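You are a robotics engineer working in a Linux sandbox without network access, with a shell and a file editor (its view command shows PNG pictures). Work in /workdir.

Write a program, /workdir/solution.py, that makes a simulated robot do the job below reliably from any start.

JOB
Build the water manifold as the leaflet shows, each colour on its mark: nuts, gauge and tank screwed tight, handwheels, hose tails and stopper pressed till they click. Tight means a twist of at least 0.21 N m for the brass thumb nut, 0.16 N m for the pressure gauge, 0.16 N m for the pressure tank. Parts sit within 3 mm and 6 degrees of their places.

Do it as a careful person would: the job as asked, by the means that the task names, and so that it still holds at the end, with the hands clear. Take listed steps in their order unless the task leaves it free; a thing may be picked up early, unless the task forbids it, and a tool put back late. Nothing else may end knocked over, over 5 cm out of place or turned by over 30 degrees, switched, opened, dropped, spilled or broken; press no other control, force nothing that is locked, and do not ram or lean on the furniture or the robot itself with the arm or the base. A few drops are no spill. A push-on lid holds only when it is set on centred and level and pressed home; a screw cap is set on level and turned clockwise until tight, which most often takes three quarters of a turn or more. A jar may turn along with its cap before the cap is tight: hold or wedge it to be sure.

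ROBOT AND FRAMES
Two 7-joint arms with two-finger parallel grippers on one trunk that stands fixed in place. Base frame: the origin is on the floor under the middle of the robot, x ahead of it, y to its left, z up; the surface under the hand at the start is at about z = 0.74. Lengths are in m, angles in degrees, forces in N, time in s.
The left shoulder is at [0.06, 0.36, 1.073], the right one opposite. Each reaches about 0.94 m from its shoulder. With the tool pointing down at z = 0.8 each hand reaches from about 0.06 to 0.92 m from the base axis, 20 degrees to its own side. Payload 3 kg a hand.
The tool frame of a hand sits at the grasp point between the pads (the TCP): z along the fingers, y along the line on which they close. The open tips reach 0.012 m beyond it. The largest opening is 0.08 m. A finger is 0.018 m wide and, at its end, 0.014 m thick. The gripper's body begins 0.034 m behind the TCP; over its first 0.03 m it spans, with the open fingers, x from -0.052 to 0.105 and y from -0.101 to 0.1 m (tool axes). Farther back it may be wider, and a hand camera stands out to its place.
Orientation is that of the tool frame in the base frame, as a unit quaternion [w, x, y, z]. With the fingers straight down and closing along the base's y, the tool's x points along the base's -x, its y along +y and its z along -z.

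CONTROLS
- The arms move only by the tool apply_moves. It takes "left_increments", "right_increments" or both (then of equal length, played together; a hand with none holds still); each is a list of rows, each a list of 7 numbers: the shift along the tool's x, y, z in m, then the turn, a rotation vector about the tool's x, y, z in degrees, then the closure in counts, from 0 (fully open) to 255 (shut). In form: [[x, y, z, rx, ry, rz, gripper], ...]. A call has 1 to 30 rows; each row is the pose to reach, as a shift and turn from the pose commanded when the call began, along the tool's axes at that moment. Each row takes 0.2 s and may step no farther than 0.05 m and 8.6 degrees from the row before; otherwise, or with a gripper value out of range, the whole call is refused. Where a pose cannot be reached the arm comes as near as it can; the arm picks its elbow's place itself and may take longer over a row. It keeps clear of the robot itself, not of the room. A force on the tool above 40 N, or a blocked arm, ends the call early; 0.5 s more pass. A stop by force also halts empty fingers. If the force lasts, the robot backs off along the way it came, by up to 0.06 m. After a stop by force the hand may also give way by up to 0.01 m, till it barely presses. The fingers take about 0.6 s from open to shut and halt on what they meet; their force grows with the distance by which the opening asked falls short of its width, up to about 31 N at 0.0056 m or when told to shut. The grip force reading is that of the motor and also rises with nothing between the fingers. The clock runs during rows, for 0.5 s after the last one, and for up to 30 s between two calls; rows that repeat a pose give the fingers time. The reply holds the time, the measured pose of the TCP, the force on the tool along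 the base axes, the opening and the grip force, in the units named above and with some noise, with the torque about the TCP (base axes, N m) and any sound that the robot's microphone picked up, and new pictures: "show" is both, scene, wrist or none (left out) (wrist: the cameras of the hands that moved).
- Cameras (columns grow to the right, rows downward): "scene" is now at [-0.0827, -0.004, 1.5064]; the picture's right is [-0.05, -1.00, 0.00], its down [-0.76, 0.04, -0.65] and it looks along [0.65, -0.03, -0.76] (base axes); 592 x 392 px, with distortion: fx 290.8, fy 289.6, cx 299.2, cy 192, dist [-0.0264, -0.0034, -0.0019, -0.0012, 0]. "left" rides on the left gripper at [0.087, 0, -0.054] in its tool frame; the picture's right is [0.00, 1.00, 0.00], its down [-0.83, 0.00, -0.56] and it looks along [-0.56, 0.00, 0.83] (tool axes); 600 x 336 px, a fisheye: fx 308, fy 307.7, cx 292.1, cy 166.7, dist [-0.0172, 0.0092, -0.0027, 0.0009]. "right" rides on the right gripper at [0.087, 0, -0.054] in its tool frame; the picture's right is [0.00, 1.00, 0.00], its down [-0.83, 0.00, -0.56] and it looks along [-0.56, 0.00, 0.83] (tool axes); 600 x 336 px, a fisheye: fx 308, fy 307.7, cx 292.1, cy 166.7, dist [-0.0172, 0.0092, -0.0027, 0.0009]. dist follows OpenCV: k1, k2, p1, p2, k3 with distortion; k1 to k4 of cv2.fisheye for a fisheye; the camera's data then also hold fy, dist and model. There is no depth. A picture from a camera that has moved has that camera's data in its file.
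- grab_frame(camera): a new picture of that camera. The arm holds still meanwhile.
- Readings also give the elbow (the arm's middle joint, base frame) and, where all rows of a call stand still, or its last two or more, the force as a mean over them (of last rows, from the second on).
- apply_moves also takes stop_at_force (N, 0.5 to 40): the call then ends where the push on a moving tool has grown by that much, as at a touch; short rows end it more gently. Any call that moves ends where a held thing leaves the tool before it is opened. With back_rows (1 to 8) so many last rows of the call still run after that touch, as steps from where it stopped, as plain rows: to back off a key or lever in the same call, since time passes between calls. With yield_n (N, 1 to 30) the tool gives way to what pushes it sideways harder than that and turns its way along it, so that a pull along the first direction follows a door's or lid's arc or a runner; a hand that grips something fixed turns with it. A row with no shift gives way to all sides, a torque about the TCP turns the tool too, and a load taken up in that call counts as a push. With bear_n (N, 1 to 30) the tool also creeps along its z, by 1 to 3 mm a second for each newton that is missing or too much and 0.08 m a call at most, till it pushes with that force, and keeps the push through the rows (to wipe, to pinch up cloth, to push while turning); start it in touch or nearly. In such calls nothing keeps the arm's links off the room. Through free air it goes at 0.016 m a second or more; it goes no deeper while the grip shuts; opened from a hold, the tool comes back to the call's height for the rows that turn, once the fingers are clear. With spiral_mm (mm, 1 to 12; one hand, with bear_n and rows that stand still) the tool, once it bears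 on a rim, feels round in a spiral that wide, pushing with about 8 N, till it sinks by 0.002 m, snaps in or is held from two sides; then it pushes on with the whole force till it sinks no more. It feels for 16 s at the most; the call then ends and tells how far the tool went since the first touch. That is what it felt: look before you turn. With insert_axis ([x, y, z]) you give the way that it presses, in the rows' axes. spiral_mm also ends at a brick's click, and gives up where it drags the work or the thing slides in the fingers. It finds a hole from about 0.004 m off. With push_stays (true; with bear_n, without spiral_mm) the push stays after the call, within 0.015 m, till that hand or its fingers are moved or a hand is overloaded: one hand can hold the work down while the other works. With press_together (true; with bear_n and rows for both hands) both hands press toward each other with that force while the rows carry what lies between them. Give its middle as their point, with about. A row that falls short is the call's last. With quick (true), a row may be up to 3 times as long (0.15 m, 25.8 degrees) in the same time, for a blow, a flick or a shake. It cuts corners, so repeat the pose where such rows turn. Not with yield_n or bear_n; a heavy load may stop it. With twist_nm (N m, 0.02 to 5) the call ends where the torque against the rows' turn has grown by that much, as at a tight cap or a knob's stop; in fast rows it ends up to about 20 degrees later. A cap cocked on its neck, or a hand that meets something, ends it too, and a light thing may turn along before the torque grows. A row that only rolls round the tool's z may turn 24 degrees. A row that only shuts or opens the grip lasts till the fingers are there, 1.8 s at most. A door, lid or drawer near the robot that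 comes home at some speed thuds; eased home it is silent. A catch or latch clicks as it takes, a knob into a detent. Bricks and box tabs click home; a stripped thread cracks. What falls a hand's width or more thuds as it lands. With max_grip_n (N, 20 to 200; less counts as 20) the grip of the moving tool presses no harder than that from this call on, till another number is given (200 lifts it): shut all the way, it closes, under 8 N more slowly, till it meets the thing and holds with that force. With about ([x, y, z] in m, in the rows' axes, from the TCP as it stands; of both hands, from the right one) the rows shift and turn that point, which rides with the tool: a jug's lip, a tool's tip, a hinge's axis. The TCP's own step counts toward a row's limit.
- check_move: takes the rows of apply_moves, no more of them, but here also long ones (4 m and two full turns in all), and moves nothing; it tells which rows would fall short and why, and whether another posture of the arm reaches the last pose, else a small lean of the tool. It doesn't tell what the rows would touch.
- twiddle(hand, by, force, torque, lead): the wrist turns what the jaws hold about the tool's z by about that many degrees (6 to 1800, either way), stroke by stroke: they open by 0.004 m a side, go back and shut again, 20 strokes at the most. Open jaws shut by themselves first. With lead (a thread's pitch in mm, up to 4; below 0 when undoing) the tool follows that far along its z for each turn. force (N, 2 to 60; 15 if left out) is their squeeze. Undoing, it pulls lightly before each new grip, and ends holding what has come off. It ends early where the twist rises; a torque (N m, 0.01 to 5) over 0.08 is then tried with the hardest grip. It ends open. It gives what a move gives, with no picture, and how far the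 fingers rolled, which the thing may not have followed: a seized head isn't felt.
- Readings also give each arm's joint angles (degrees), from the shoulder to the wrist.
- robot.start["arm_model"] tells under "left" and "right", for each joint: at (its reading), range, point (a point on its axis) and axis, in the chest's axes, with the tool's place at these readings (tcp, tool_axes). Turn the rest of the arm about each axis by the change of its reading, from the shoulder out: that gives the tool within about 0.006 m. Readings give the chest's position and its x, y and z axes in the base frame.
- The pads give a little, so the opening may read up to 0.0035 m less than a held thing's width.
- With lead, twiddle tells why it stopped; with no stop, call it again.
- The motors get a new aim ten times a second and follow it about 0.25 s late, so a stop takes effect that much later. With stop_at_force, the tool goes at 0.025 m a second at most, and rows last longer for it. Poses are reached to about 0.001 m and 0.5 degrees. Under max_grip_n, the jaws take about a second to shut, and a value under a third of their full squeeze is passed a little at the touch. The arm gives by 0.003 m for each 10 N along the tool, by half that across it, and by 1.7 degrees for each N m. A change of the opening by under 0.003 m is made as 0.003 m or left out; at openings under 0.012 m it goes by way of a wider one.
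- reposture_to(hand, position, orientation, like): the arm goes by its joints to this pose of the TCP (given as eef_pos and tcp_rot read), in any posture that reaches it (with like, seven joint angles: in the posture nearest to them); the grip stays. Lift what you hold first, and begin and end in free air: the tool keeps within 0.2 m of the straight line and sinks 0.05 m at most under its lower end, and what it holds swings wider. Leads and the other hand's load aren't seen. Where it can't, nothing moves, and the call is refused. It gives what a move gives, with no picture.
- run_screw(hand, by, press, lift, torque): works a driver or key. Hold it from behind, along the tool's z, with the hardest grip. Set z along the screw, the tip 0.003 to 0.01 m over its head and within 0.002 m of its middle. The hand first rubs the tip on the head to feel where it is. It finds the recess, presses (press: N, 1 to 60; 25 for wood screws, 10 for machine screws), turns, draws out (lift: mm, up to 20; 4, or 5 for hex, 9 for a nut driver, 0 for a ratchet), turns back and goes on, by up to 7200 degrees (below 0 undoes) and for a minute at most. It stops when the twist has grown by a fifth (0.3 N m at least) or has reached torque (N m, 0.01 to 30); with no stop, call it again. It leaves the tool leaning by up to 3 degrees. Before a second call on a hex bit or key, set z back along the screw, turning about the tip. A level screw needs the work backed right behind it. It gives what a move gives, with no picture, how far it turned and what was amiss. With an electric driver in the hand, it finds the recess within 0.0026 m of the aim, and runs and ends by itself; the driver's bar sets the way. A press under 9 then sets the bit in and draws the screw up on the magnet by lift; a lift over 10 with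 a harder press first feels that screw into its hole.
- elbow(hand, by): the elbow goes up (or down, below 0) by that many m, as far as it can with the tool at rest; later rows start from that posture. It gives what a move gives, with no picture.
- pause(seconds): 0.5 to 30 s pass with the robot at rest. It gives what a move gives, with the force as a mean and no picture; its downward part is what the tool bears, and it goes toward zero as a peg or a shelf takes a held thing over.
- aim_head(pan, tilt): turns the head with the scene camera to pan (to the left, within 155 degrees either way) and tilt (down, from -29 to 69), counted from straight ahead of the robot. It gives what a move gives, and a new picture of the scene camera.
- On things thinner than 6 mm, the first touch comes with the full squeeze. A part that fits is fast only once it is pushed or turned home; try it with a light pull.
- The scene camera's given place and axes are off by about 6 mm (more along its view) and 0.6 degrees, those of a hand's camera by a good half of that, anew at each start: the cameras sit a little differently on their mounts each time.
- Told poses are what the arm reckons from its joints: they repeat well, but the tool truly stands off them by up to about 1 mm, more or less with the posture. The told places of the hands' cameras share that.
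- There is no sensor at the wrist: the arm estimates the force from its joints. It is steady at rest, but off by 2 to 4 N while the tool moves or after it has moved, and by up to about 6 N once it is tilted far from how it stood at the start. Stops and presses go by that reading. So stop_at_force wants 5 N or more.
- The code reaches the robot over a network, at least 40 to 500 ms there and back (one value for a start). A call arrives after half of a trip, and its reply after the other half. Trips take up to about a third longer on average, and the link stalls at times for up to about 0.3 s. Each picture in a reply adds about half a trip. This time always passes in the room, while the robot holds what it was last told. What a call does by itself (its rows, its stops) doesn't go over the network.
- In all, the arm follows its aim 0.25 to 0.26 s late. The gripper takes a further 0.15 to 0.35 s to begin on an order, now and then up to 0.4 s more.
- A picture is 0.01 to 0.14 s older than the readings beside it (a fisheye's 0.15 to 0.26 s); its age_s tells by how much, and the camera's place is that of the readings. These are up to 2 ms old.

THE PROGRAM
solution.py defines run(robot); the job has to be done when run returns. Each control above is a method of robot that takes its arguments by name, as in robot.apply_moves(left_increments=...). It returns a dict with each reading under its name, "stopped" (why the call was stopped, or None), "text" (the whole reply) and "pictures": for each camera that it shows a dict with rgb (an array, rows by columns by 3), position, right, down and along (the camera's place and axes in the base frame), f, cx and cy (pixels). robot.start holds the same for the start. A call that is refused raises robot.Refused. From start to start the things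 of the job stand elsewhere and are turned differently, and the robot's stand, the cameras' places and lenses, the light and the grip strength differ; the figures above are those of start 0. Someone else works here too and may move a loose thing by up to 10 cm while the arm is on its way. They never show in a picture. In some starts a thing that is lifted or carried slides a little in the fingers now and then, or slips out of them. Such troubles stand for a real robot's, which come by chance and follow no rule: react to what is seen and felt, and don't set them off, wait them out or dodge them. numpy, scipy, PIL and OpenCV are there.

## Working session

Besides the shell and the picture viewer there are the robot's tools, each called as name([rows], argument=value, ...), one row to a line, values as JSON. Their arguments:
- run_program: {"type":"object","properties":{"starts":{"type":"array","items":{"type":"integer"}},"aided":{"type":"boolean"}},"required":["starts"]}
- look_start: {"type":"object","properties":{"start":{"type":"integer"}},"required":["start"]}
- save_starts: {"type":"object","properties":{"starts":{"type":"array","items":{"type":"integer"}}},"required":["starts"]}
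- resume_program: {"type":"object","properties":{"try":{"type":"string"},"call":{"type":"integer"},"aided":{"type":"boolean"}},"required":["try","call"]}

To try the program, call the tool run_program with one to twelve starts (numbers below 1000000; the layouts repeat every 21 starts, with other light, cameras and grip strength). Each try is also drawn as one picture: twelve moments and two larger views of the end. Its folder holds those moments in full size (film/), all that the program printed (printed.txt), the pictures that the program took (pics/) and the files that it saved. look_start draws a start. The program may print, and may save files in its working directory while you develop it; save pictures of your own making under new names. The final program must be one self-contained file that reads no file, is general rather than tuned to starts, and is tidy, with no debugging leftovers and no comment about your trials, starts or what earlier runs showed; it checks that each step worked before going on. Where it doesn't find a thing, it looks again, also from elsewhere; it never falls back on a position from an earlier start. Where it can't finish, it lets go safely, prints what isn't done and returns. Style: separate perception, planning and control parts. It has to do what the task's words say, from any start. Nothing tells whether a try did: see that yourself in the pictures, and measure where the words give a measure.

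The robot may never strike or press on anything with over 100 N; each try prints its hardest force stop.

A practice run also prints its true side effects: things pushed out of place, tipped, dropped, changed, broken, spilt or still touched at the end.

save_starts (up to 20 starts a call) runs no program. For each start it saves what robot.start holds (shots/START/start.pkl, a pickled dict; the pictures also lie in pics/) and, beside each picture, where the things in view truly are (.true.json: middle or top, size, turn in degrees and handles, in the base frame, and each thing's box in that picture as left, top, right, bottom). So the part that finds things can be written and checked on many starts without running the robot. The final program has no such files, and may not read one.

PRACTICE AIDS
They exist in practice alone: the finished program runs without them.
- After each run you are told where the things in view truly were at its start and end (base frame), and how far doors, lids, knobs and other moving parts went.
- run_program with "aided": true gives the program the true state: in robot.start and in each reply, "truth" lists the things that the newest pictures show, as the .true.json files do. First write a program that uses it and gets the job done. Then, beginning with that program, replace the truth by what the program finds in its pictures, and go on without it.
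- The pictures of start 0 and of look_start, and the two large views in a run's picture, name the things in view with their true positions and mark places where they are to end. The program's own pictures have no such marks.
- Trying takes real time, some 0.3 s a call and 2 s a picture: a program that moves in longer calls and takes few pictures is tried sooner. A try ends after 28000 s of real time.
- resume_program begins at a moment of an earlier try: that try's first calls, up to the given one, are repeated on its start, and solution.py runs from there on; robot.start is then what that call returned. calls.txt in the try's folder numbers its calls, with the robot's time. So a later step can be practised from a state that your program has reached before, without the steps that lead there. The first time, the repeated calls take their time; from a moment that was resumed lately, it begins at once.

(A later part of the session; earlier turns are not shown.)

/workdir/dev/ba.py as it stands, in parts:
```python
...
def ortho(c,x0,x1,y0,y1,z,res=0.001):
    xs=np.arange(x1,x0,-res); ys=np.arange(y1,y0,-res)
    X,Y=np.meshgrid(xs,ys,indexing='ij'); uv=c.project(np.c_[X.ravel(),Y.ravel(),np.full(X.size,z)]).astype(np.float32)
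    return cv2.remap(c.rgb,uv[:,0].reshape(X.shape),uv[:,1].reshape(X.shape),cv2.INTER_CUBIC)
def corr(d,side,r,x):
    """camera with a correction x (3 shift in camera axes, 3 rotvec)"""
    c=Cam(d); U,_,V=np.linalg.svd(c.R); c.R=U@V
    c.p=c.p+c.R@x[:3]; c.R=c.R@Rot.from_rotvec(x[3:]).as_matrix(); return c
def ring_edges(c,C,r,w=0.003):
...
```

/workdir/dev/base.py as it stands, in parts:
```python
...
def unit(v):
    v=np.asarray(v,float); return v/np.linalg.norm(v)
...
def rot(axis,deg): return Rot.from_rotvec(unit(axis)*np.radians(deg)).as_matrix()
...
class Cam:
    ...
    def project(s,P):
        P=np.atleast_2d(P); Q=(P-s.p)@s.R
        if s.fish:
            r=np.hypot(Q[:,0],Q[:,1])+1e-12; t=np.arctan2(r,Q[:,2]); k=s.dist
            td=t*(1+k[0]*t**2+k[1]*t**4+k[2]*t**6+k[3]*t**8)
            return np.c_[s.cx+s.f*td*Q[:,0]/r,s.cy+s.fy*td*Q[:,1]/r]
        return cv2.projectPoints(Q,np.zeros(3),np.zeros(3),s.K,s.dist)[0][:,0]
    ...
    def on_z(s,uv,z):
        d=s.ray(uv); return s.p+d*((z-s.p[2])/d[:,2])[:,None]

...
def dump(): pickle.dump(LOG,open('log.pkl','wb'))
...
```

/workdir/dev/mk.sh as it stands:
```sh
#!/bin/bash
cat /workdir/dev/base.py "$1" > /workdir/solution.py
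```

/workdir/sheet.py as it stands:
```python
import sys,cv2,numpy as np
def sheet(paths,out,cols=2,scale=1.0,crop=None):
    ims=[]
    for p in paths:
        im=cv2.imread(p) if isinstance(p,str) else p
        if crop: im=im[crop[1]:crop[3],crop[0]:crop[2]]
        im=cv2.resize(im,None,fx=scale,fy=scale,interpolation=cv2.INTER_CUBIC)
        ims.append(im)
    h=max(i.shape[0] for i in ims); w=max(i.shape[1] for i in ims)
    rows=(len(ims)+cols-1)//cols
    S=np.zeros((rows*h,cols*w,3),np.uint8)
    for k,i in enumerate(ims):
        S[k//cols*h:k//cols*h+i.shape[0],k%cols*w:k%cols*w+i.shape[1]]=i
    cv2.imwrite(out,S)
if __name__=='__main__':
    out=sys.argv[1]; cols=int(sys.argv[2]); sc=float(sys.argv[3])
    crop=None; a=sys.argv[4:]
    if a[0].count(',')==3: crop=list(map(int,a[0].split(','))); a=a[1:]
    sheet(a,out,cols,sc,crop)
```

run_program(starts=[0,1,3,4,5,6,7,9,10,13,15,16], aided=true)

```text
start 0: the program ran to its end; ended at 57 s after 21 calls; force stops 0; side effects: none; picture: runs/006_start0/film.png
truly, at the start (base frame, m): manifold block middle [0.555, -0.01, 0.789], turned -90.0 degrees; valve cartridge middle [0.598, -0.28, 0.779], turned 15.0 degrees; valve cartridge middle [0.409, -0.304, 0.779], turned -122.0 degrees; valve cartridge middle [0.642, 0.422, 0.77], turned 54.0 degrees; valve cartridge middle [0.627, 0.323, 0.779], turned -98.0 degrees; keeper plate middle [0.425, -0.01, 0.759], turned -90.0 degrees; valve handwheel middle [0.369, -0.058, 0.754], turned -102.0 degrees; hose tail middle [0.669, -0.388, 0.759], turned 22.0 degrees; valve handwheel middle [0.448, -0.411, 0.756], turned 99.0 degrees; hose tail middle [0.535, -0.399, 0.759], turned -41.0 degrees; valve handwheel middle [0.464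, 0.31, 0.756], turned 65.0 degrees; hose tail middle [0.58, 0.343, 0.76], turned -170.0 degrees; valve handwheel middle [0.383, 0.368, 0.756], turned -165.0 degrees; blanking stopper middle [0.528, 0.436, 0.749], turned -6.0 degrees; brass thumb nut middle [0.715, 0.392, 0.75], turned 178.0 degrees; brass thumb nut middle [0.621, -0.377, 0.757], turned -169.0 degrees
truly, at the end (base frame, m): manifold block middle [0.555, -0.01, 0.789], turned -90.0 degrees; valve cartridge middle [0.598, -0.28, 0.779], turned 15.0 degrees; valve cartridge middle [0.409, -0.304, 0.779], turned -122.0 degrees; valve cartridge middle [0.642, 0.422, 0.77], turned 54.0 degrees; valve cartridge middle [0.627, 0.323, 0.779], turned -98.0 degrees; keeper plate middle [0.425, -0.01, 0.759], turned -90.0 degrees; valve handwheel middle [0.369, -0.058, 0.754], turned -102.0 degrees; hose tail middle [0.669, -0.388, 0.759], turned 22.0 degrees; valve handwheel middle [0.448, -0.411, 0.756], turned 99.0 degrees; hose tail middle [0.535, -0.399, 0.759], turned -41.0 degrees; valve handwheel middle [0.464, 0.31, 0.756], turned 65.0 degrees; hose tail middle [0.58, 0.343, 0.76], turned -170.0 degrees; valve handwheel middle [0.383, 0.368, 0.756], turned -165.0 degrees; blanking stopper middle [0.528, 0.436, 0.749], turned -6.0 degrees; brass thumb nut middle [0.715, 0.392, 0.75], turned 178.0 degrees; brass thumb nut middle [0.621, -0.377, 0.757], turned -169.0 degrees
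real 100

start 1: the program ran to its end; ended at 57 s after 21 calls; force stops 0; side effects: none; picture: runs/006_start1/film.png
truly, at the start (base frame, m): manifold block middle [0.578, 0.023, 0.789], turned -90.0 degrees; valve cartridge middle [0.363, -0.196, 0.77], turned -96.0 degrees; valve cartridge middle [0.567, -0.272, 0.779], turned -57.0 degrees; valve cartridge middle [0.503, 0.426, 0.779], turned 45.0 degrees; valve cartridge middle [0.578, 0.416, 0.779], turned 19.0 degrees; keeper plate middle [0.448, 0.022, 0.759], turned -90.0 degrees; valve handwheel middle [0.417, -0.164, 0.756], turned -165.0 degrees; hose tail middle [0.403, -0.261, 0.759], turned -32.0 degrees; valve handwheel middle [0.501, -0.352, 0.756], turned 128.0 degrees; hose tail middle [0.652, -0.306, 0.76], turned 77.0 degrees; valve handwheel middle [0.389, 0.147, 0.753], turned -132.0 degrees; hose tail middle [0.402, 0.318, 0.76], turned -95.0 degrees; valve handwheel middle [0.663, 0.434, 0.756], turned 106.0 degrees; blanking stopper middle [0.363, 0.035, 0.749], turned 134.0 degrees; brass thumb nut middle [0.43, 0.416, 0.757], turned -43.0 degrees; brass thumb nut middle [0.561, -0.382, 0.757], turned 104.0 degrees
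truly, at the end (base frame, m): manifold block middle [0.578, 0.023, 0.789], turned -90.0 degrees; valve cartridge middle [0.363, -0.196, 0.77], turned -96.0 degrees; valve cartridge middle [0.567, -0.272, 0.779], turned -57.0 degrees; valve cartridge middle [0.503, 0.426, 0.779], turned 45.0 degrees; valve cartridge middle [0.578, 0.416, 0.779], turned 19.0 degrees; keeper plate middle [0.448, 0.022, 0.759], turned -90.0 degrees; valve handwheel middle [0.417, -0.164, 0.756], turned -165.0 degrees; hose tail middle [0.403, -0.261, 0.759], turned -32.0 degrees; valve handwheel middle [0.501, -0.352, 0.756], turned 128.0 degrees; hose tail middle [0.652, -0.306, 0.76], turned 77.0 degrees; valve handwheel middle [0.389, 0.147, 0.753], turned -132.0 degrees; hose tail middle [0.402, 0.318, 0.76], turned -95.0 degrees; valve handwheel middle [0.663, 0.434, 0.756], turned 106.0 degrees; blanking stopper middle [0.363, 0.035, 0.749], turned 134.0 degrees; brass thumb nut middle [0.43, 0.416, 0.757], turned -43.0 degrees; brass thumb nut middle [0.561, -0.382, 0.757], turned 104.0 degrees
real 100

start 3: the program ran to its end; ended at 62 s after 21 calls; force stops 0; side effects: none; picture: runs/006_start3/film.png
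truly, at the start (base frame, m): manifold block middle [0.455, 0.04, 0.789], turned -90.0 degrees; valve cartridge middle [0.448, -0.427, 0.756], turned -18.0 degrees; valve cartridge middle [0.48, -0.239, 0.779], turned 171.0 degrees; valve cartridge middle [0.323, 0.43, 0.779], turned 35.0 degrees; valve cartridge middle [0.495, 0.355, 0.779], turned -74.0 degrees; keeper plate middle [0.325, 0.04, 0.759], turned -90.0 degrees; valve handwheel middle [0.423, -0.205, 0.756], turned 28.0 degrees; hose tail middle [0.4, -0.399, 0.751], turned -168.0 degrees; valve handwheel middle [0.384, -0.306, 0.756], turned -52.0 degrees; hose tail middle [0.324, -0.153, 0.759], turned -144.0 degrees; valve handwheel middle [0.26, 0.273, 0.751], turned 84.0 degrees; hose tail middle [0.452, 0.454, 0.759], turned -108.0 degrees; valve handwheel middle [0.322, 0.246, 0.756], turned 83.0 degrees; blanking stopper middle [0.31, 0.319, 0.758], turned 135.0 degrees; brass thumb nut middle [0.598, 0.454, 0.757], turned 75.0 degrees; brass thumb nut middle [0.532, -0.349, 0.757], turned -57.0 degrees
truly, at the end (base frame, m): manifold block middle [0.455, 0.04, 0.789], turned -90.0 degrees; valve cartridge middle [0.448, -0.427, 0.756], turned -18.0 degrees; valve cartridge middle [0.48, -0.239, 0.779], turned 171.0 degrees; valve cartridge middle [0.323, 0.43, 0.779], turned 35.0 degrees; valve cartridge middle [0.495, 0.355, 0.779], turned -74.0 degrees; keeper plate middle [0.325, 0.04, 0.759], turned -90.0 degrees; valve handwheel middle [0.423, -0.205, 0.756], turned 28.0 degrees; hose tail middle [0.4, -0.399, 0.751], turned -168.0 degrees; valve handwheel middle [0.384, -0.306, 0.756], turned -52.0 degrees; hose tail middle [0.324, -0.153, 0.759], turned -144.0 degrees; valve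 handwheel middle [0.26, 0.273, 0.751], turned 84.0 degrees; hose tail middle [0.452, 0.454, 0.759], turned -108.0 degrees; valve handwheel middle [0.322, 0.246, 0.756], turned 83.0 degrees; blanking stopper middle [0.31, 0.319, 0.758], turned 135.0 degrees; brass thumb nut middle [0.598, 0.454, 0.757], turned 75.0 degrees; brass thumb nut middle [0.532, -0.349, 0.757], turned -57.0 degrees
real 108

start 4: the program ran to its end; ended at 67 s after 21 calls; force stops 0; side effects: none; picture: runs/006_start4/film.png
truly, at the start (base frame, m): manifold block middle [0.605, -0.11, 0.789], turned -90.0 degrees; valve cartridge middle [0.793, -0.496, 0.755], turned 86.0 degrees; valve cartridge middle [0.747, -0.425, 0.779], turned 167.0 degrees; valve cartridge middle [0.522, 0.285, 0.779], turned 89.0 degrees; valve cartridge middle [0.633, 0.108, 0.779], turned -141.0 degrees; keeper plate middle [0.475, -0.11, 0.759], turned -90.0 degrees; valve handwheel middle [0.418, -0.411, 0.753], turned 44.0 degrees; hose tail middle [0.69, -0.43, 0.759], turned -168.0 degrees; valve handwheel middle [0.499, -0.45, 0.756], turned -145.0 degrees; hose tail middle [0.503, -0.306, 0.759], turned 179.0 degrees; valve handwheel middle [0.449, 0.284, 0.756], turned 72.0 degrees; hose tail middle [0.412, 0.027, 0.75], turned 87.0 degrees; valve handwheel middle [0.474, 0.089, 0.756], turned -6.0 degrees; blanking stopper middle [0.57, 0.292, 0.758], turned -176.0 degrees; brass thumb nut middle [0.625, 0.183, 0.757], turned -93.0 degrees; brass thumb nut middle [0.597, -0.491, 0.757], turned -130.0 degrees
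truly, at the end (base frame, m): manifold block middle [0.605, -0.11, 0.789], turned -90.0 degrees; valve cartridge middle [0.793, -0.496, 0.755], turned 86.0 degrees; valve cartridge middle [0.747, -0.425, 0.779], turned 167.0 degrees; valve cartridge middle [0.522, 0.285, 0.779], turned 89.0 degrees; valve cartridge middle [0.633, 0.108, 0.779], turned -141.0 degrees; keeper plate middle [0.475, -0.11, 0.759], turned -90.0 degrees; valve handwheel middle [0.418, -0.411, 0.753], turned 44.0 degrees; hose tail middle [0.69, -0.43, 0.759], turned -168.0 degrees; valve handwheel middle [0.499, -0.45, 0.756], turned -145.0 degrees; hose tail middle [0.503, -0.306, 0.759], turned 179.0 degrees; valve handwheel middle [0.449, 0.284, 0.756], turned 72.0 degrees; hose tail middle [0.412, 0.027, 0.75], turned 87.0 degrees; valve handwheel middle [0.474, 0.089, 0.756], turned -6.0 degrees; blanking stopper middle [0.57, 0.292, 0.758], turned -176.0 degrees; brass thumb nut middle [0.625, 0.183, 0.757], turned -93.0 degrees; brass thumb nut middle [0.597, -0.491, 0.757], turned -130.0 degrees
real 98

start 5: the program ran to its end; ended at 58 s after 21 calls; force stops 0; side effects: none; picture: runs/006_start5/film.png
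truly, at the start (base frame, m): manifold block middle [0.515, 0.012, 0.789], turned -90.0 degrees; valve cartridge middle [0.315, -0.167, 0.77], turned -7.0 degrees; valve cartridge middle [0.635, -0.365, 0.779], turned -65.0 degrees; valve cartridge middle [0.649, 0.417, 0.779], turned 75.0 degrees; valve cartridge middle [0.377, 0.213, 0.779], turned -101.0 degrees; keeper plate middle [0.385, 0.012, 0.759], turned -90.0 degrees; valve handwheel middle [0.461, -0.416, 0.753], turned 71.0 degrees; hose tail middle [0.348, -0.332, 0.759], turned -5.0 degrees; valve handwheel middle [0.311, -0.262, 0.748], turned 87.0 degrees; hose tail middle [0.314, -0.385, 0.751], turned 129.0 degrees; valve handwheel middle [0.396, 0.404, 0.756], turned 123.0 degrees; hose tail middle [0.32, 0.085, 0.751], turned 116.0 degrees; valve handwheel middle [0.543, 0.422, 0.756], turned -1.0 degrees; blanking stopper middle [0.538, 0.293, 0.758], turned -137.0 degrees; brass thumb nut middle [0.553, 0.361, 0.757], turned 111.0 degrees; brass thumb nut middle [0.418, -0.347, 0.757], turned -3.0 degrees
truly, at the end (base frame, m): manifold block middle [0.515, 0.012, 0.789], turned -90.0 degrees; valve cartridge middle [0.315, -0.167, 0.77], turned -7.0 degrees; valve cartridge middle [0.635, -0.365, 0.779], turned -65.0 degrees; valve cartridge middle [0.649, 0.417, 0.779], turned 75.0 degrees; valve cartridge middle [0.377, 0.213, 0.779], turned -101.0 degrees; keeper plate middle [0.385, 0.012, 0.759], turned -90.0 degrees; valve handwheel middle [0.461, -0.416, 0.753], turned 71.0 degrees; hose tail middle [0.348, -0.332, 0.759], turned -5.0 degrees; valve handwheel middle [0.311, -0.262, 0.748], turned 87.0 degrees; hose tail middle [0.314, -0.385, 0.751], turned 129.0 degrees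; valve handwheel middle [0.396, 0.404, 0.756], turned 123.0 degrees; hose tail middle [0.32, 0.085, 0.751], turned 116.0 degrees; valve handwheel middle [0.543, 0.422, 0.756], turned -1.0 degrees; blanking stopper middle [0.538, 0.293, 0.758], turned -137.0 degrees; brass thumb nut middle [0.553, 0.361, 0.757], turned 111.0 degrees; brass thumb nut middle [0.418, -0.347, 0.757], turned -3.0 degrees
real 104

start 6: the program ran to its end; ended at 65 s after 21 calls; force stops 0; side effects: none; picture: runs/006_start6/film.png
truly, at the start (base frame, m): manifold block middle [0.624, -0.086, 0.789], turned 83.0 degrees; valve cartridge middle [0.733, -0.466, 0.779], turned -117.0 degrees; valve cartridge middle [0.412, -0.513, 0.77], turned -180.0 degrees; valve cartridge middle [0.613, 0.36, 0.756], turned -121.0 degrees; valve cartridge middle [0.442, 0.251, 0.779], turned -164.0 degrees; keeper plate middle [0.475, -0.11, 0.759], turned -90.0 degrees; valve handwheel middle [0.467, -0.467, 0.756], turned -26.0 degrees; hose tail middle [0.584, -0.504, 0.759], turned 89.0 degrees; valve handwheel middle [0.514, -0.323, 0.756], turned -112.0 degrees; hose tail middle [0.439, -0.289, 0.76], turned 35.0 degrees; valve handwheel middle [0.522, 0.187, 0.756], turned -113.0 degrees; hose tail middle [0.612, 0.142, 0.78], turned 16.0 degrees; valve handwheel middle [0.529, 0.27, 0.756], turned 132.0 degrees; blanking stopper middle [0.648, 0.233, 0.758], turned 146.0 degrees; brass thumb nut middle [0.726, 0.213, 0.757], turned 26.0 degrees; brass thumb nut middle [0.732, -0.538, 0.752], turned 69.0 degrees
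truly, at the end (base frame, m): manifold block middle [0.624, -0.086, 0.789], turned 83.0 degrees; valve cartridge middle [0.733, -0.466, 0.779], turned -117.0 degrees; valve cartridge middle [0.412, -0.513, 0.77], turned -180.0 degrees; valve cartridge middle [0.613, 0.36, 0.756], turned -121.0 degrees; valve cartridge middle [0.442, 0.251, 0.779], turned -164.0 degrees; keeper plate middle [0.475, -0.11, 0.759], turned -90.0 degrees; valve handwheel middle [0.467, -0.467, 0.756], turned -26.0 degrees; hose tail middle [0.584, -0.504, 0.759], turned 89.0 degrees; valve handwheel middle [0.514, -0.323, 0.756], turned -112.0 degrees; hose tail middle [0.439, -0.289, 0.76], turned 35.0 degrees; valve handwheel middle [0.522, 0.187, 0.756], turned -113.0 degrees; hose tail middle [0.612, 0.142, 0.78], turned 16.0 degrees; valve handwheel middle [0.529, 0.27, 0.756], turned 132.0 degrees; blanking stopper middle [0.648, 0.233, 0.758], turned 146.0 degrees; brass thumb nut middle [0.726, 0.213, 0.757], turned 26.0 degrees; brass thumb nut middle [0.732, -0.538, 0.752], turned 69.0 degrees
real 93

start 7: the program ran to its end; ended at 60 s after 21 calls; force stops 0; side effects: none; picture: runs/006_start7/film.png
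truly, at the start (base frame, m): manifold block middle [0.605, -0.06, 0.789], turned -90.0 degrees; valve cartridge middle [0.508, -0.519, 0.756], turned -40.0 degrees; valve cartridge middle [0.769, -0.415, 0.77], turned -76.0 degrees; valve cartridge middle [0.427, 0.35, 0.779], turned -131.0 degrees; valve cartridge middle [0.591, 0.243, 0.779], turned 118.0 degrees; keeper plate middle [0.475, -0.06, 0.759], turned -90.0 degrees; valve handwheel middle [0.658, -0.437, 0.756], turned -74.0 degrees; hose tail middle [0.475, -0.411, 0.759], turned -99.0 degrees; valve handwheel middle [0.419, -0.335, 0.754], turned 172.0 degrees; hose tail middle [0.434, -0.434, 0.759], turned -108.0 degrees; valve handwheel middle [0.418, 0.063, 0.753], turned -50.0 degrees; hose tail middle [0.399, 0.106, 0.75], turned -134.0 degrees; valve handwheel middle [0.511, 0.195, 0.756], turned 14.0 degrees; blanking stopper middle [0.68, 0.344, 0.758], turned 111.0 degrees; brass thumb nut middle [0.581, 0.372, 0.75], turned -149.0 degrees; brass thumb nut middle [0.697, -0.49, 0.75], turned -99.0 degrees
truly, at the end (base frame, m): manifold block middle [0.605, -0.06, 0.789], turned -90.0 degrees; valve cartridge middle [0.508, -0.519, 0.756], turned -40.0 degrees; valve cartridge middle [0.769, -0.415, 0.77], turned -76.0 degrees; valve cartridge middle [0.427, 0.35, 0.779], turned -131.0 degrees; valve cartridge middle [0.591, 0.243, 0.779], turned 118.0 degrees; keeper plate middle [0.475, -0.06, 0.759], turned -90.0 degrees; valve handwheel middle [0.658, -0.437, 0.756], turned -74.0 degrees; hose tail middle [0.475, -0.411, 0.759], turned -99.0 degrees; valve handwheel middle [0.419, -0.335, 0.754], turned 172.0 degrees; hose tail middle [0.434, -0.434, 0.759], turned -108.0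 degrees; valve handwheel middle [0.418, 0.063, 0.753], turned -50.0 degrees; hose tail middle [0.399, 0.106, 0.75], turned -134.0 degrees; valve handwheel middle [0.511, 0.195, 0.756], turned 14.0 degrees; blanking stopper middle [0.68, 0.344, 0.758], turned 111.0 degrees; brass thumb nut middle [0.581, 0.372, 0.75], turned -149.0 degrees; brass thumb nut middle [0.697, -0.49, 0.75], turned -99.0 degrees
real 106

start 9: the program ran to its end; ended at 75 s after 21 calls; force stops 0; side effects: none; picture: runs/006_start9/film.png
truly, at the start (base frame, m): manifold block middle [0.612, -0.177, 0.789], turned -89.0 degrees; valve cartridge middle [0.589, -0.501, 0.779], turned -106.0 degrees; valve cartridge middle [0.502, -0.592, 0.779], turned -138.0 degrees; valve cartridge middle [0.638, 0.098, 0.779], turned 106.0 degrees; valve cartridge middle [0.493, 0.145, 0.779], turned -176.0 degrees; keeper plate middle [0.482, -0.178, 0.759], turned -89.0 degrees; valve handwheel middle [0.445, -0.504, 0.756], turned -122.0 degrees; hose tail middle [0.465, -0.363, 0.759], turned -15.0 degrees; valve handwheel middle [0.754, -0.531, 0.756], turned 110.0 degrees; hose tail middle [0.644, -0.566, 0.759], turned -40.0 degrees; valve handwheel middle [0.74, 0.173, 0.756], turned -107.0 degrees; hose tail middle [0.573, 0.062, 0.759], turned 148.0 degrees; valve handwheel middle [0.765, 0.232, 0.753], turned -157.0 degrees; blanking stopper middle [0.715, 0.288, 0.749], turned -128.0 degrees; brass thumb nut middle [0.544, 0.273, 0.748], turned -53.0 degrees; brass thumb nut middle [0.572, -0.592, 0.757], turned 168.0 degrees
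truly, at the end (base frame, m): manifold block middle [0.612, -0.177, 0.789], turned -89.0 degrees; valve cartridge middle [0.589, -0.501, 0.779], turned -106.0 degrees; valve cartridge middle [0.502, -0.592, 0.779], turned -138.0 degrees; valve cartridge middle [0.638, 0.098, 0.779], turned 106.0 degrees; valve cartridge middle [0.493, 0.145, 0.779], turned -176.0 degrees; keeper plate middle [0.482, -0.178, 0.759], turned -89.0 degrees; valve handwheel middle [0.445, -0.504, 0.756], turned -122.0 degrees; hose tail middle [0.465, -0.363, 0.759], turned -15.0 degrees; valve handwheel middle [0.754, -0.531, 0.756], turned 110.0 degrees; hose tail middle [0.644, -0.566, 0.759], turned -40.0 degrees; valve handwheel middle [0.74, 0.173, 0.756], turned -107.0 degrees; hose tail middle [0.573, 0.062, 0.759], turned 148.0 degrees; valve handwheel middle [0.765, 0.232, 0.753], turned -157.0 degrees; blanking stopper middle [0.715, 0.288, 0.749], turned -128.0 degrees; brass thumb nut middle [0.544, 0.273, 0.748], turned -53.0 degrees; brass thumb nut middle [0.572, -0.592, 0.757], turned 168.0 degrees
real 112

start 10: the program ran to its end; ended at 58 s after 21 calls; force stops 0; side effects: none; picture: runs/006_start10/film.png
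truly, at the start (base frame, m): manifold block middle [0.555, -0.06, 0.789], turned -90.0 degrees; valve cartridge middle [0.641, -0.523, 0.755], turned -13.0 degrees; valve cartridge middle [0.413, -0.475, 0.779], turned 35.0 degrees; valve cartridge middle [0.517, 0.394, 0.756], turned -14.0 degrees; valve cartridge middle [0.584, 0.315, 0.779], turned 150.0 degrees; keeper plate middle [0.425, -0.06, 0.759], turned -90.0 degrees; valve handwheel middle [0.4, -0.257, 0.756], turned 47.0 degrees; hose tail middle [0.578, -0.345, 0.759], turned -112.0 degrees; valve handwheel middle [0.359, -0.128, 0.75], turned -8.0 degrees; hose tail middle [0.357, -0.337, 0.75], turned 173.0 degrees; valve handwheel middle [0.358, -0.008, 0.748], turned -12.0 degrees; hose tail middle [0.413, 0.32, 0.76], turned -59.0 degrees; valve handwheel middle [0.643, 0.33, 0.756], turned 156.0 degrees; blanking stopper middle [0.49, 0.198, 0.758], turned 152.0 degrees; brass thumb nut middle [0.394, 0.131, 0.757], turned 37.0 degrees; brass thumb nut middle [0.715, -0.478, 0.75], turned -48.0 degrees
truly, at the end (base frame, m): manifold block middle [0.555, -0.06, 0.789], turned -90.0 degrees; valve cartridge middle [0.641, -0.523, 0.755], turned -13.0 degrees; valve cartridge middle [0.413, -0.475, 0.779], turned 35.0 degrees; valve cartridge middle [0.517, 0.394, 0.756], turned -14.0 degrees; valve cartridge middle [0.584, 0.315, 0.779], turned 150.0 degrees; keeper plate middle [0.425, -0.06, 0.759], turned -90.0 degrees; valve handwheel middle [0.4, -0.257, 0.756], turned 47.0 degrees; hose tail middle [0.578, -0.345, 0.759], turned -112.0 degrees; valve handwheel middle [0.359, -0.128, 0.75], turned -8.0 degrees; hose tail middle [0.357, -0.337, 0.75], turned 173.0 degrees; valve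 handwheel middle [0.358, -0.008, 0.748], turned -12.0 degrees; hose tail middle [0.413, 0.32, 0.76], turned -59.0 degrees; valve handwheel middle [0.643, 0.33, 0.756], turned 156.0 degrees; blanking stopper middle [0.49, 0.198, 0.758], turned 152.0 degrees; brass thumb nut middle [0.394, 0.131, 0.757], turned 37.0 degrees; brass thumb nut middle [0.715, -0.478, 0.75], turned -48.0 degrees
real 93

start 13: the program ran to its end; ended at 64 s after 21 calls; force stops 0; side effects: none; picture: runs/006_start13/film.png
truly, at the start (base frame, m): manifold block middle [0.597, -0.152, 0.789], turned 80.0 degrees; valve cartridge middle [0.464, -0.57, 0.779], turned 163.0 degrees; valve cartridge middle [0.552, -0.444, 0.779], turned -165.0 degrees; valve cartridge middle [0.404, 0.111, 0.779], turned -147.0 degrees; valve cartridge middle [0.688, 0.275, 0.77], turned 85.0 degrees; keeper plate middle [0.425, -0.16, 0.759], turned -90.0 degrees; valve handwheel middle [0.557, -0.535, 0.756], turned 66.0 degrees; hose tail middle [0.523, -0.489, 0.759], turned -174.0 degrees; valve handwheel middle [0.397, -0.359, 0.756], turned 140.0 degrees; hose tail middle [0.381, -0.547, 0.759], turned -113.0 degrees; valve handwheel middle [0.361, -0.002, 0.751], turned -24.0 degrees; hose tail middle [0.487, 0.239, 0.76], turned -33.0 degrees; valve handwheel middle [0.411, 0.237, 0.756], turned -112.0 degrees; blanking stopper middle [0.71, 0.196, 0.754], turned 31.0 degrees; brass thumb nut middle [0.617, 0.159, 0.757], turned 106.0 degrees; brass thumb nut middle [0.61, -0.562, 0.757], turned -168.0 degrees
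truly, at the end (base frame, m): manifold block middle [0.597, -0.152, 0.789], turned 80.0 degrees; valve cartridge middle [0.464, -0.57, 0.779], turned 163.0 degrees; valve cartridge middle [0.552, -0.444, 0.779], turned -165.0 degrees; valve cartridge middle [0.404, 0.111, 0.779], turned -147.0 degrees; valve cartridge middle [0.688, 0.275, 0.77], turned 85.0 degrees; keeper plate middle [0.425, -0.16, 0.759], turned -90.0 degrees; valve handwheel middle [0.557, -0.535, 0.756], turned 66.0 degrees; hose tail middle [0.523, -0.489, 0.759], turned -174.0 degrees; valve handwheel middle [0.397, -0.359, 0.756], turned 140.0 degrees; hose tail middle [0.381, -0.547, 0.759], turned -113.0 degrees; valve handwheel middle [0.361, -0.002, 0.751], turned -24.0 degrees; hose tail middle [0.487, 0.239, 0.76], turned -33.0 degrees; valve handwheel middle [0.411, 0.237, 0.756], turned -112.0 degrees; blanking stopper middle [0.71, 0.196, 0.754], turned 31.0 degrees; brass thumb nut middle [0.617, 0.159, 0.757], turned 106.0 degrees; brass thumb nut middle [0.61, -0.562, 0.757], turned -168.0 degrees
real 110

start 15: the program ran to its end; ended at 58 s after 21 calls; force stops 0; side effects: none; picture: runs/006_start15/film.png
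truly, at the start (base frame, m): manifold block middle [0.507, -0.154, 0.789], turned -89.0 degrees; valve cartridge middle [0.386, -0.343, 0.779], turned 96.0 degrees; valve cartridge middle [0.543, -0.467, 0.779], turned 82.0 degrees; valve cartridge middle [0.413, 0.244, 0.779], turned -84.0 degrees; valve cartridge middle [0.407, 0.11, 0.779], turned -8.0 degrees; keeper plate middle [0.377, -0.156, 0.759], turned -89.0 degrees; valve handwheel middle [0.352, -0.537, 0.756], turned -4.0 degrees; hose tail middle [0.472, -0.536, 0.759], turned 110.0 degrees; valve handwheel middle [0.544, -0.532, 0.756], turned 116.0 degrees; hose tail middle [0.793, -0.498, 0.751], turned -177.0 degrees; valve handwheel middle [0.319, -0.078, 0.753], turned -129.0 degrees; hose tail middle [0.37, 0.254, 0.76], turned -52.0 degrees; valve handwheel middle [0.525, 0.246, 0.756], turned -73.0 degrees; blanking stopper middle [0.609, 0.25, 0.758], turned 56.0 degrees; brass thumb nut middle [0.464, 0.091, 0.757], turned -40.0 degrees; brass thumb nut middle [0.314, -0.37, 0.748], turned 142.0 degrees
truly, at the end (base frame, m): manifold block middle [0.507, -0.154, 0.789], turned -89.0 degrees; valve cartridge middle [0.386, -0.343, 0.779], turned 96.0 degrees; valve cartridge middle [0.543, -0.467, 0.779], turned 82.0 degrees; valve cartridge middle [0.413, 0.244, 0.779], turned -84.0 degrees; valve cartridge middle [0.407, 0.11, 0.779], turned -8.0 degrees; keeper plate middle [0.377, -0.156, 0.759], turned -89.0 degrees; valve handwheel middle [0.352, -0.537, 0.756], turned -4.0 degrees; hose tail middle [0.472, -0.536, 0.759], turned 110.0 degrees; valve handwheel middle [0.544, -0.532, 0.756], turned 116.0 degrees; hose tail middle [0.793, -0.498, 0.751], turned -177.0 degrees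; valve handwheel middle [0.319, -0.078, 0.753], turned -129.0 degrees; hose tail middle [0.37, 0.254, 0.76], turned -52.0 degrees; valve handwheel middle [0.525, 0.246, 0.756], turned -73.0 degrees; blanking stopper middle [0.609, 0.25, 0.758], turned 56.0 degrees; brass thumb nut middle [0.464, 0.091, 0.757], turned -40.0 degrees; brass thumb nut middle [0.314, -0.37, 0.748], turned 142.0 degrees
real 103

start 16: the program ran to its end; ended at 60 s after 21 calls; force stops 0; side effects: none; picture: runs/006_start16/film.png
truly, at the start (base frame, m): manifold block middle [0.442, -0.024, 0.789], turned -90.0 degrees; valve cartridge middle [0.577, -0.494, 0.756], turned -88.0 degrees; valve cartridge middle [0.29, -0.219, 0.779], turned -32.0 degrees; valve cartridge middle [0.651, 0.317, 0.755], turned 85.0 degrees; valve cartridge middle [0.55, 0.374, 0.779], turned -15.0 degrees; keeper plate middle [0.312, -0.024, 0.759], turned -90.0 degrees; valve handwheel middle [0.502, -0.451, 0.753], turned 141.0 degrees; hose tail middle [0.483, -0.291, 0.759], turned -15.0 degrees; valve handwheel middle [0.461, -0.242, 0.756], turned -21.0 degrees; hose tail middle [0.464, -0.392, 0.759], turned -91.0 degrees; valve handwheel middle [0.328, 0.183, 0.756], turned 167.0 degrees; hose tail middle [0.272, 0.165, 0.76], turned -141.0 degrees; valve handwheel middle [0.336, 0.278, 0.756], turned -164.0 degrees; blanking stopper middle [0.277, 0.362, 0.758], turned -90.0 degrees; brass thumb nut middle [0.478, 0.352, 0.757], turned 100.0 degrees; brass thumb nut middle [0.311, -0.412, 0.757], turned -158.0 degrees
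truly, at the end (base frame, m): manifold block middle [0.442, -0.024, 0.789], turned -90.0 degrees; valve cartridge middle [0.577, -0.494, 0.756], turned -88.0 degrees; valve cartridge middle [0.29, -0.219, 0.779], turned -32.0 degrees; valve cartridge middle [0.651, 0.317, 0.755], turned 85.0 degrees; valve cartridge middle [0.55, 0.374, 0.779], turned -15.0 degrees; keeper plate middle [0.312, -0.024, 0.759], turned -90.0 degrees; valve handwheel middle [0.502, -0.451, 0.753], turned 141.0 degrees; hose tail middle [0.483, -0.291, 0.759], turned -15.0 degrees; valve handwheel middle [0.461, -0.242, 0.756], turned -21.0 degrees; hose tail middle [0.464, -0.392, 0.759], turned -91.0 degrees; valve handwheel middle [0.328, 0.183, 0.756], turned 167.0 degrees; hose tail middle [0.272, 0.165, 0.76], turned -141.0 degrees; valve handwheel middle [0.336, 0.278, 0.756], turned -164.0 degrees; blanking stopper middle [0.277, 0.362, 0.758], turned -90.0 degrees; brass thumb nut middle [0.478, 0.352, 0.757], turned 100.0 degrees; brass thumb nut middle [0.311, -0.412, 0.757], turned -158.0 degrees
real 94
```

```bash
cd /workdir; cat runs/006*/log.txt | cut -c1-330
```

```text
left n 13 t 55.5 err [-6.6 -4.1 14.6] 20.39 gap 0.0799 F [-1.4  0.   0.6] q [32.5, 68.5, 14.7, 27.8, 3.8, 97.0, 60.0] None ['left hand out of reach, approached as far as the arm can: row 9 (row 9: the arm is stretched; short by 0.004 m and 6.0 degrees)']
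```

```bash
cd /workdir
cat > dev/ba2.py <<'E'
import sys; sys.path.insert(0,'/workdir/dev')
from ba import *
def fk(m,q):
    R=np.eye(3); t=np.zeros(3); ax=[];pt=[]
    for a,p,dq in zip(m['axis'],m['point'],np.array(q)-m['at']):
        a=R@unit(a); p=R@p+t; Q=rot(a,dq); R=Q@R; t=Q@(t-p)+p; ax.append(a); pt.append(p+[0,0,1.073])
    return R@m['tcp']+t+[0,0,1.073],np.array(ax),np.array(pt)
loc=np.array([[x,y,0] for y in (-0.03,0.03) for x in (-0.078,-0.026,0.026,0.078)]); rad=np.array([0.0175]*4+[0.013]*4)
def calib(st,joint=False,run='006',verbose=True):
    L=pickle.load(open(f'runs/{run}_start{st}/log.pkl','rb'))
    S=L[0]; b=[t for t in S['truth'] if 'block' in t['name']][0]
    V=[(list(r['pictures'])[0],list(r['pictures'].values())[0],r) for r in L[1:]]
    J=[fk(S['arm_model'][side],r[side+'_joint angles']) for side,d,r in V]
    x=np.r_[np.zeros(12),b['centre'][0],b['centre'][1],0.799,np.radians(b['yaw']),np.zeros(14)]
    def cam(x,i):
        side,d,r=V[i]; k=0 if side=='right' else 1
        c=corr(d,side,r,x[6*k:6*k+6])
        if joint:
            dq=x[16+7*k:23+7*k]; _,ax,pt=J[i]
            c.p=c.p+(np.cross(ax,c.p-pt)*dq[:,None]).sum(0); c.R=Rot.from_rotvec(dq@ax).as_matrix()@c.R
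        return c
    cen=lambda x: loc@rot([0,0,1],np.degrees(x[15])).T+x[12:15]
    for it in range(4):
        obs=[]
        for vi in range(len(V)):
            c=cam(x,vi)
            for k,C in enumerate(cen(x)):
                if it==0:
                    o=ortho(c,C[0]-0.025,C[0]+0.025,C[1]-0.025,C[1]+0.025,C[2]); g=o.min(2).astype(float); m=(g<0.6*np.percentile(g,85)).astype(np.uint8)
                    n,lab,s,_=cv2.connectedComponentsWithStats(m)
                    if n<2: continue
                    j=1+s[1:,4].argmax()
                    if abs(s[j,2]-2000*rad[k])>5 or abs(s[j,3]-2000*rad[k])>5: continue
                    C=C+[0.025-0.001*(s[j,1]+s[j,3]/2-.5),0.025-0.001*(s[j,0]+s[j,2]/2-.5),0]
                e=ring_edges(c,C,rad[k])
                if e is not None and np.linalg.norm(C-c.p)<0.34: obs.append((vi,k,e))
        def fit(c,C,e,r):
            Q=c.on_z(e,C[2])[:,:2]-C[:2]; n=np.linalg.norm(Q,axis=1); return np.linalg.lstsq(np.c_[Q/n[:,None],np.ones(len(n))],n-r,rcond=None)[0][:2]*1000
        def res(x):
            cs=[cam(x,i) for i in range(len(V))]; Cs=cen(x)
            return np.concatenate([fit(cs[vi],Cs[k],e,rad[k]) for vi,k,e in obs]+[x[:12]*30,x[16:]*100])
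        s=least_squares(res,x,loss='soft_l1',f_scale=0.4,x_scale=1e-3); x=s.x
    if verbose:
        print(st,len(obs),'rms',np.sqrt(np.mean(s.fun[:-26]**2)).round(3),'R',(x[:3]*1000).round(1),np.degrees(x[3:6]).round(2),'L',(x[6:9]*1000).round(1),np.degrees(x[9:12]).round(2),'blk',((x[12:15]-[*b['centre'][:2],0.799])*1000).round(1),(np.degrees(x[15])-b['yaw']).round(1))
        if joint: print('    dq',np.degrees(x[16:]).round(2))
    return L,[cam(x,i) for i in range(len(V))],x
if __name__=='__main__':
    for st in (0,1,3,6):
        calib(st); calib(st,True)
E
python3 dev/ba2.py
```

```text
0 75 rms 0.347 R [-2.   2.6  1.3] [-0.27 -0.08 -0.07] L [-0.4  0.6  2.9] [0.05 0.56 0.05] blk [ 1.  -0.7 -1.1] 0.0
0 75 rms 0.092 R [-2.5  3.3  0.9] [-0.16 -0.04 -0.08] L [ 0.7 -0.3  2.7] [-0.21  0.43 -0.03] blk [ 1.   1.7 -0.7] 0.2
    dq [ 0.18  0.09  0.04 -0.11  0.02 -0.13 -0.   -0.09 -0.08 -0.04  0.21 -0.01
 -0.14  0.02]
1 76 rms 0.459 R [-0.1  0.4 -1.4] [-0.12 -0.04 -0.33] L [3.5 0.8 1.4] [-0.01 -0.26  0.02] blk [2.7 1.  0.1] 0.4
1 76 rms 0.155 R [-0.2  0.1 -1.9] [-0.1  -0.04 -0.36] L [3.1 1.6 0.8] [ 0.02 -0.11 -0.04] blk [ 2.4  0.8 -0.5] 0.4
    dq [ 0.03  0.16 -0.05 -0.13 -0.03  0.01 -0.02  0.18  0.1  -0.1   0.02  0.
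 -0.02 -0.  ]
3 74 rms 0.504 R [-1.3  1.5 -1.6] [-0.53  0.19  0.34] L [-1.7  0.4  3.2] [-0.14  0.06  0.14] blk [ 0.6 -0.7 -0.5] 0.0
3 74 rms 0.176 R [-0.7  2.5 -1.3] [-0.38  0.11  0.43] L [-2.  -0.1  2. ] [-0.26  0.14  0.04] blk [0.8 0.8 0.6] 0.1
    dq [ 0.23 -0.17 -0.04 -0.05 -0.04  0.12  0.03  0.01 -0.01 -0.14  0.01 -0.1
  0.01  0.01]
6 71 rms 0.296 R [ 2.6  0.7 -1.7] [-0.14  0.22  0.3 ] L [2.  1.4 3.5] [0.26 0.5  0.03] blk [-2.9 -0.5 -0.3] 0.0
6 71 rms 0.109 R [ 3.4  1.1 -1.8] [-0.13  0.1   0.44] L [3.1 0.2 3.4] [-0.05  0.28  0.07] blk [-2.8  1.4  0.2] 0.1
    dq [ 0.08  0.03  0.12 -0.13 -0.12  0.13  0.04 -0.07 -0.02 -0.09  0.04  0.04
  0.06  0.  ]
```

```bash
cd /workdir; cat > dev/o1.py <<'E'
import sys; sys.path.insert(0,'/workdir/dev')
from ba2 import *
import os
def load(st):
    f=f'/workdir/dev/cal{st}.pkl'
    if not os.path.exists(f):
        L,C,x=calib(st,True,verbose=False); pickle.dump(([(c.p,c.R) for c in C],x),open(f,'wb'))
    L=pickle.load(open(f'/workdir/runs/006_start{st}/log.pkl','rb')); P,x=pickle.load(open(f,'rb')); C=[]
    for r,(p,R) in zip(L[1:],P):
        c=Cam(list(r['pictures'].values())[0]); c.p=p; c.R=R; C.append(c)
    return L,C,x
def mosaic(C,x0,x1,y0,y1,z,res):
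    xs=np.arange(x1,x0,-res); ys=np.arange(y1,y0,-res); X,Y=np.meshgrid(xs,ys,indexing='ij'); P=np.c_[X.ravel(),Y.ravel(),np.full(X.size,z)]
    best=np.full(X.shape,9.); out=np.zeros(X.shape+(3,),np.uint8)
    for c in C:
        uv=c.project(P).astype(np.float32).reshape(X.shape+(2,)); im=cv2.remap(c.rgb,uv[...,0],uv[...,1],cv2.INTER_LINEAR)
        u,v=uv[...,0],uv[...,1]
        ok=(u>8)&(u<585)&(v>2)&(v<333)&~((v>235)&((u<205)|(u>385)))
        d=np.linalg.norm((P-c.p)[:,:2],axis=1).reshape(X.shape); m=ok&(d<best); best[m]=d[m]; out[m]=im[m]
    return out
if __name__=='__main__':
    from sheet import sheet
    ims=[]
    for st in (0,1,3,4,5,6,7,9,10,13,15,16):
        L,C,x=load(st); t=[t for t in L[0]['truth'] if 'plate' in t['name']][0]['centre']
        m=mosaic(C,t[0]-0.2,t[0]+0.6,t[1]-0.75,t[1]+0.7,0.74,0.0025)
        for k in range(0,m.shape[0],40): m[k,::4]=255
        for k in range(0,m.shape[1],40): m[::4,k]=255
        cv2.putText(m,f'{st} {t}',(5,310),0,0.5,(255,255,255)); ims.append(m[:,:,::-1])
    sheet(ims,'v/a.png',3,1.0)
E
PYTHONPATH=/workdir python3 dev/o1.py
```

```text
Traceback (most recent call last):
  File "/workdir/dev/o1.py", line 2, in <module>
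    from ba2 import *
  File "/workdir/dev/ba2.py", line 2, in <module>
    from ba import *
  File "/workdir/dev/ba.py", line 2, in <module>
    from base import *
  File "/workdir/dev/base.py", line 1, in <module>
    import numpy as np, cv2, pickle, time
ModuleNotFoundError: No module named 'cv2'
```

View /workdir/v/a.png

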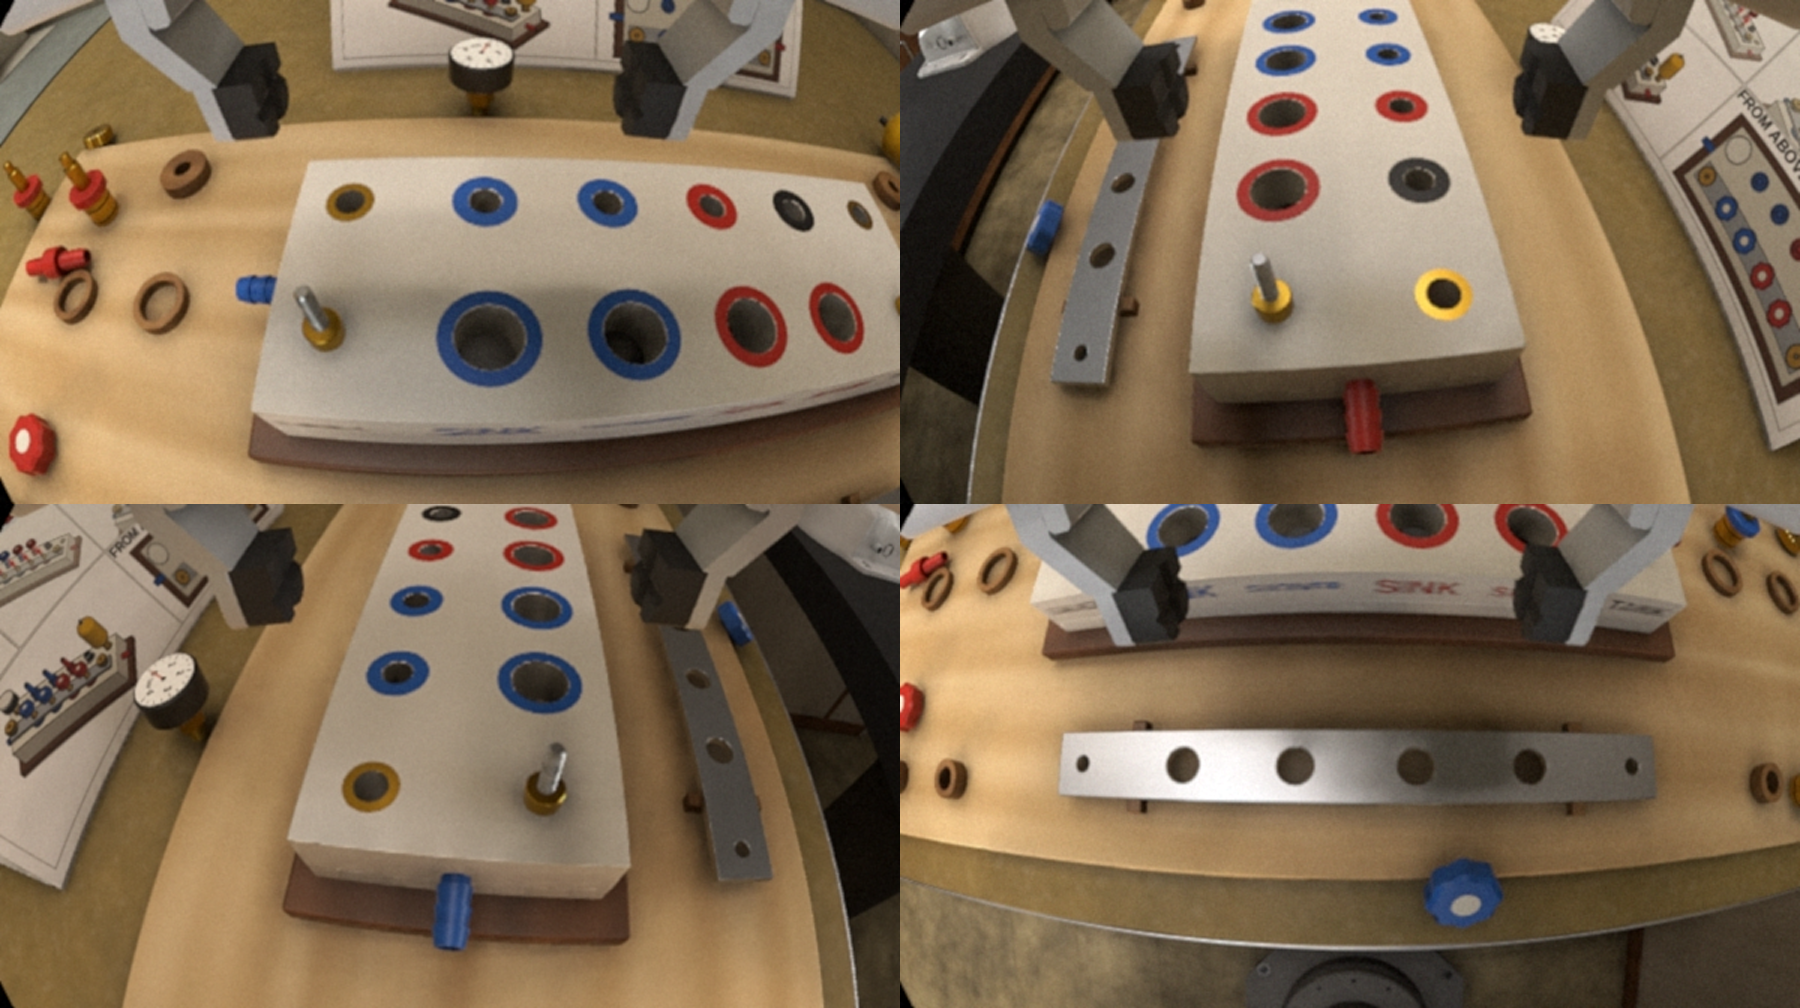

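```bash
cd /workdir; cp sheet.py dev/; rm v/a.png; python3 dev/o1.py
```

```text
(no output)
```

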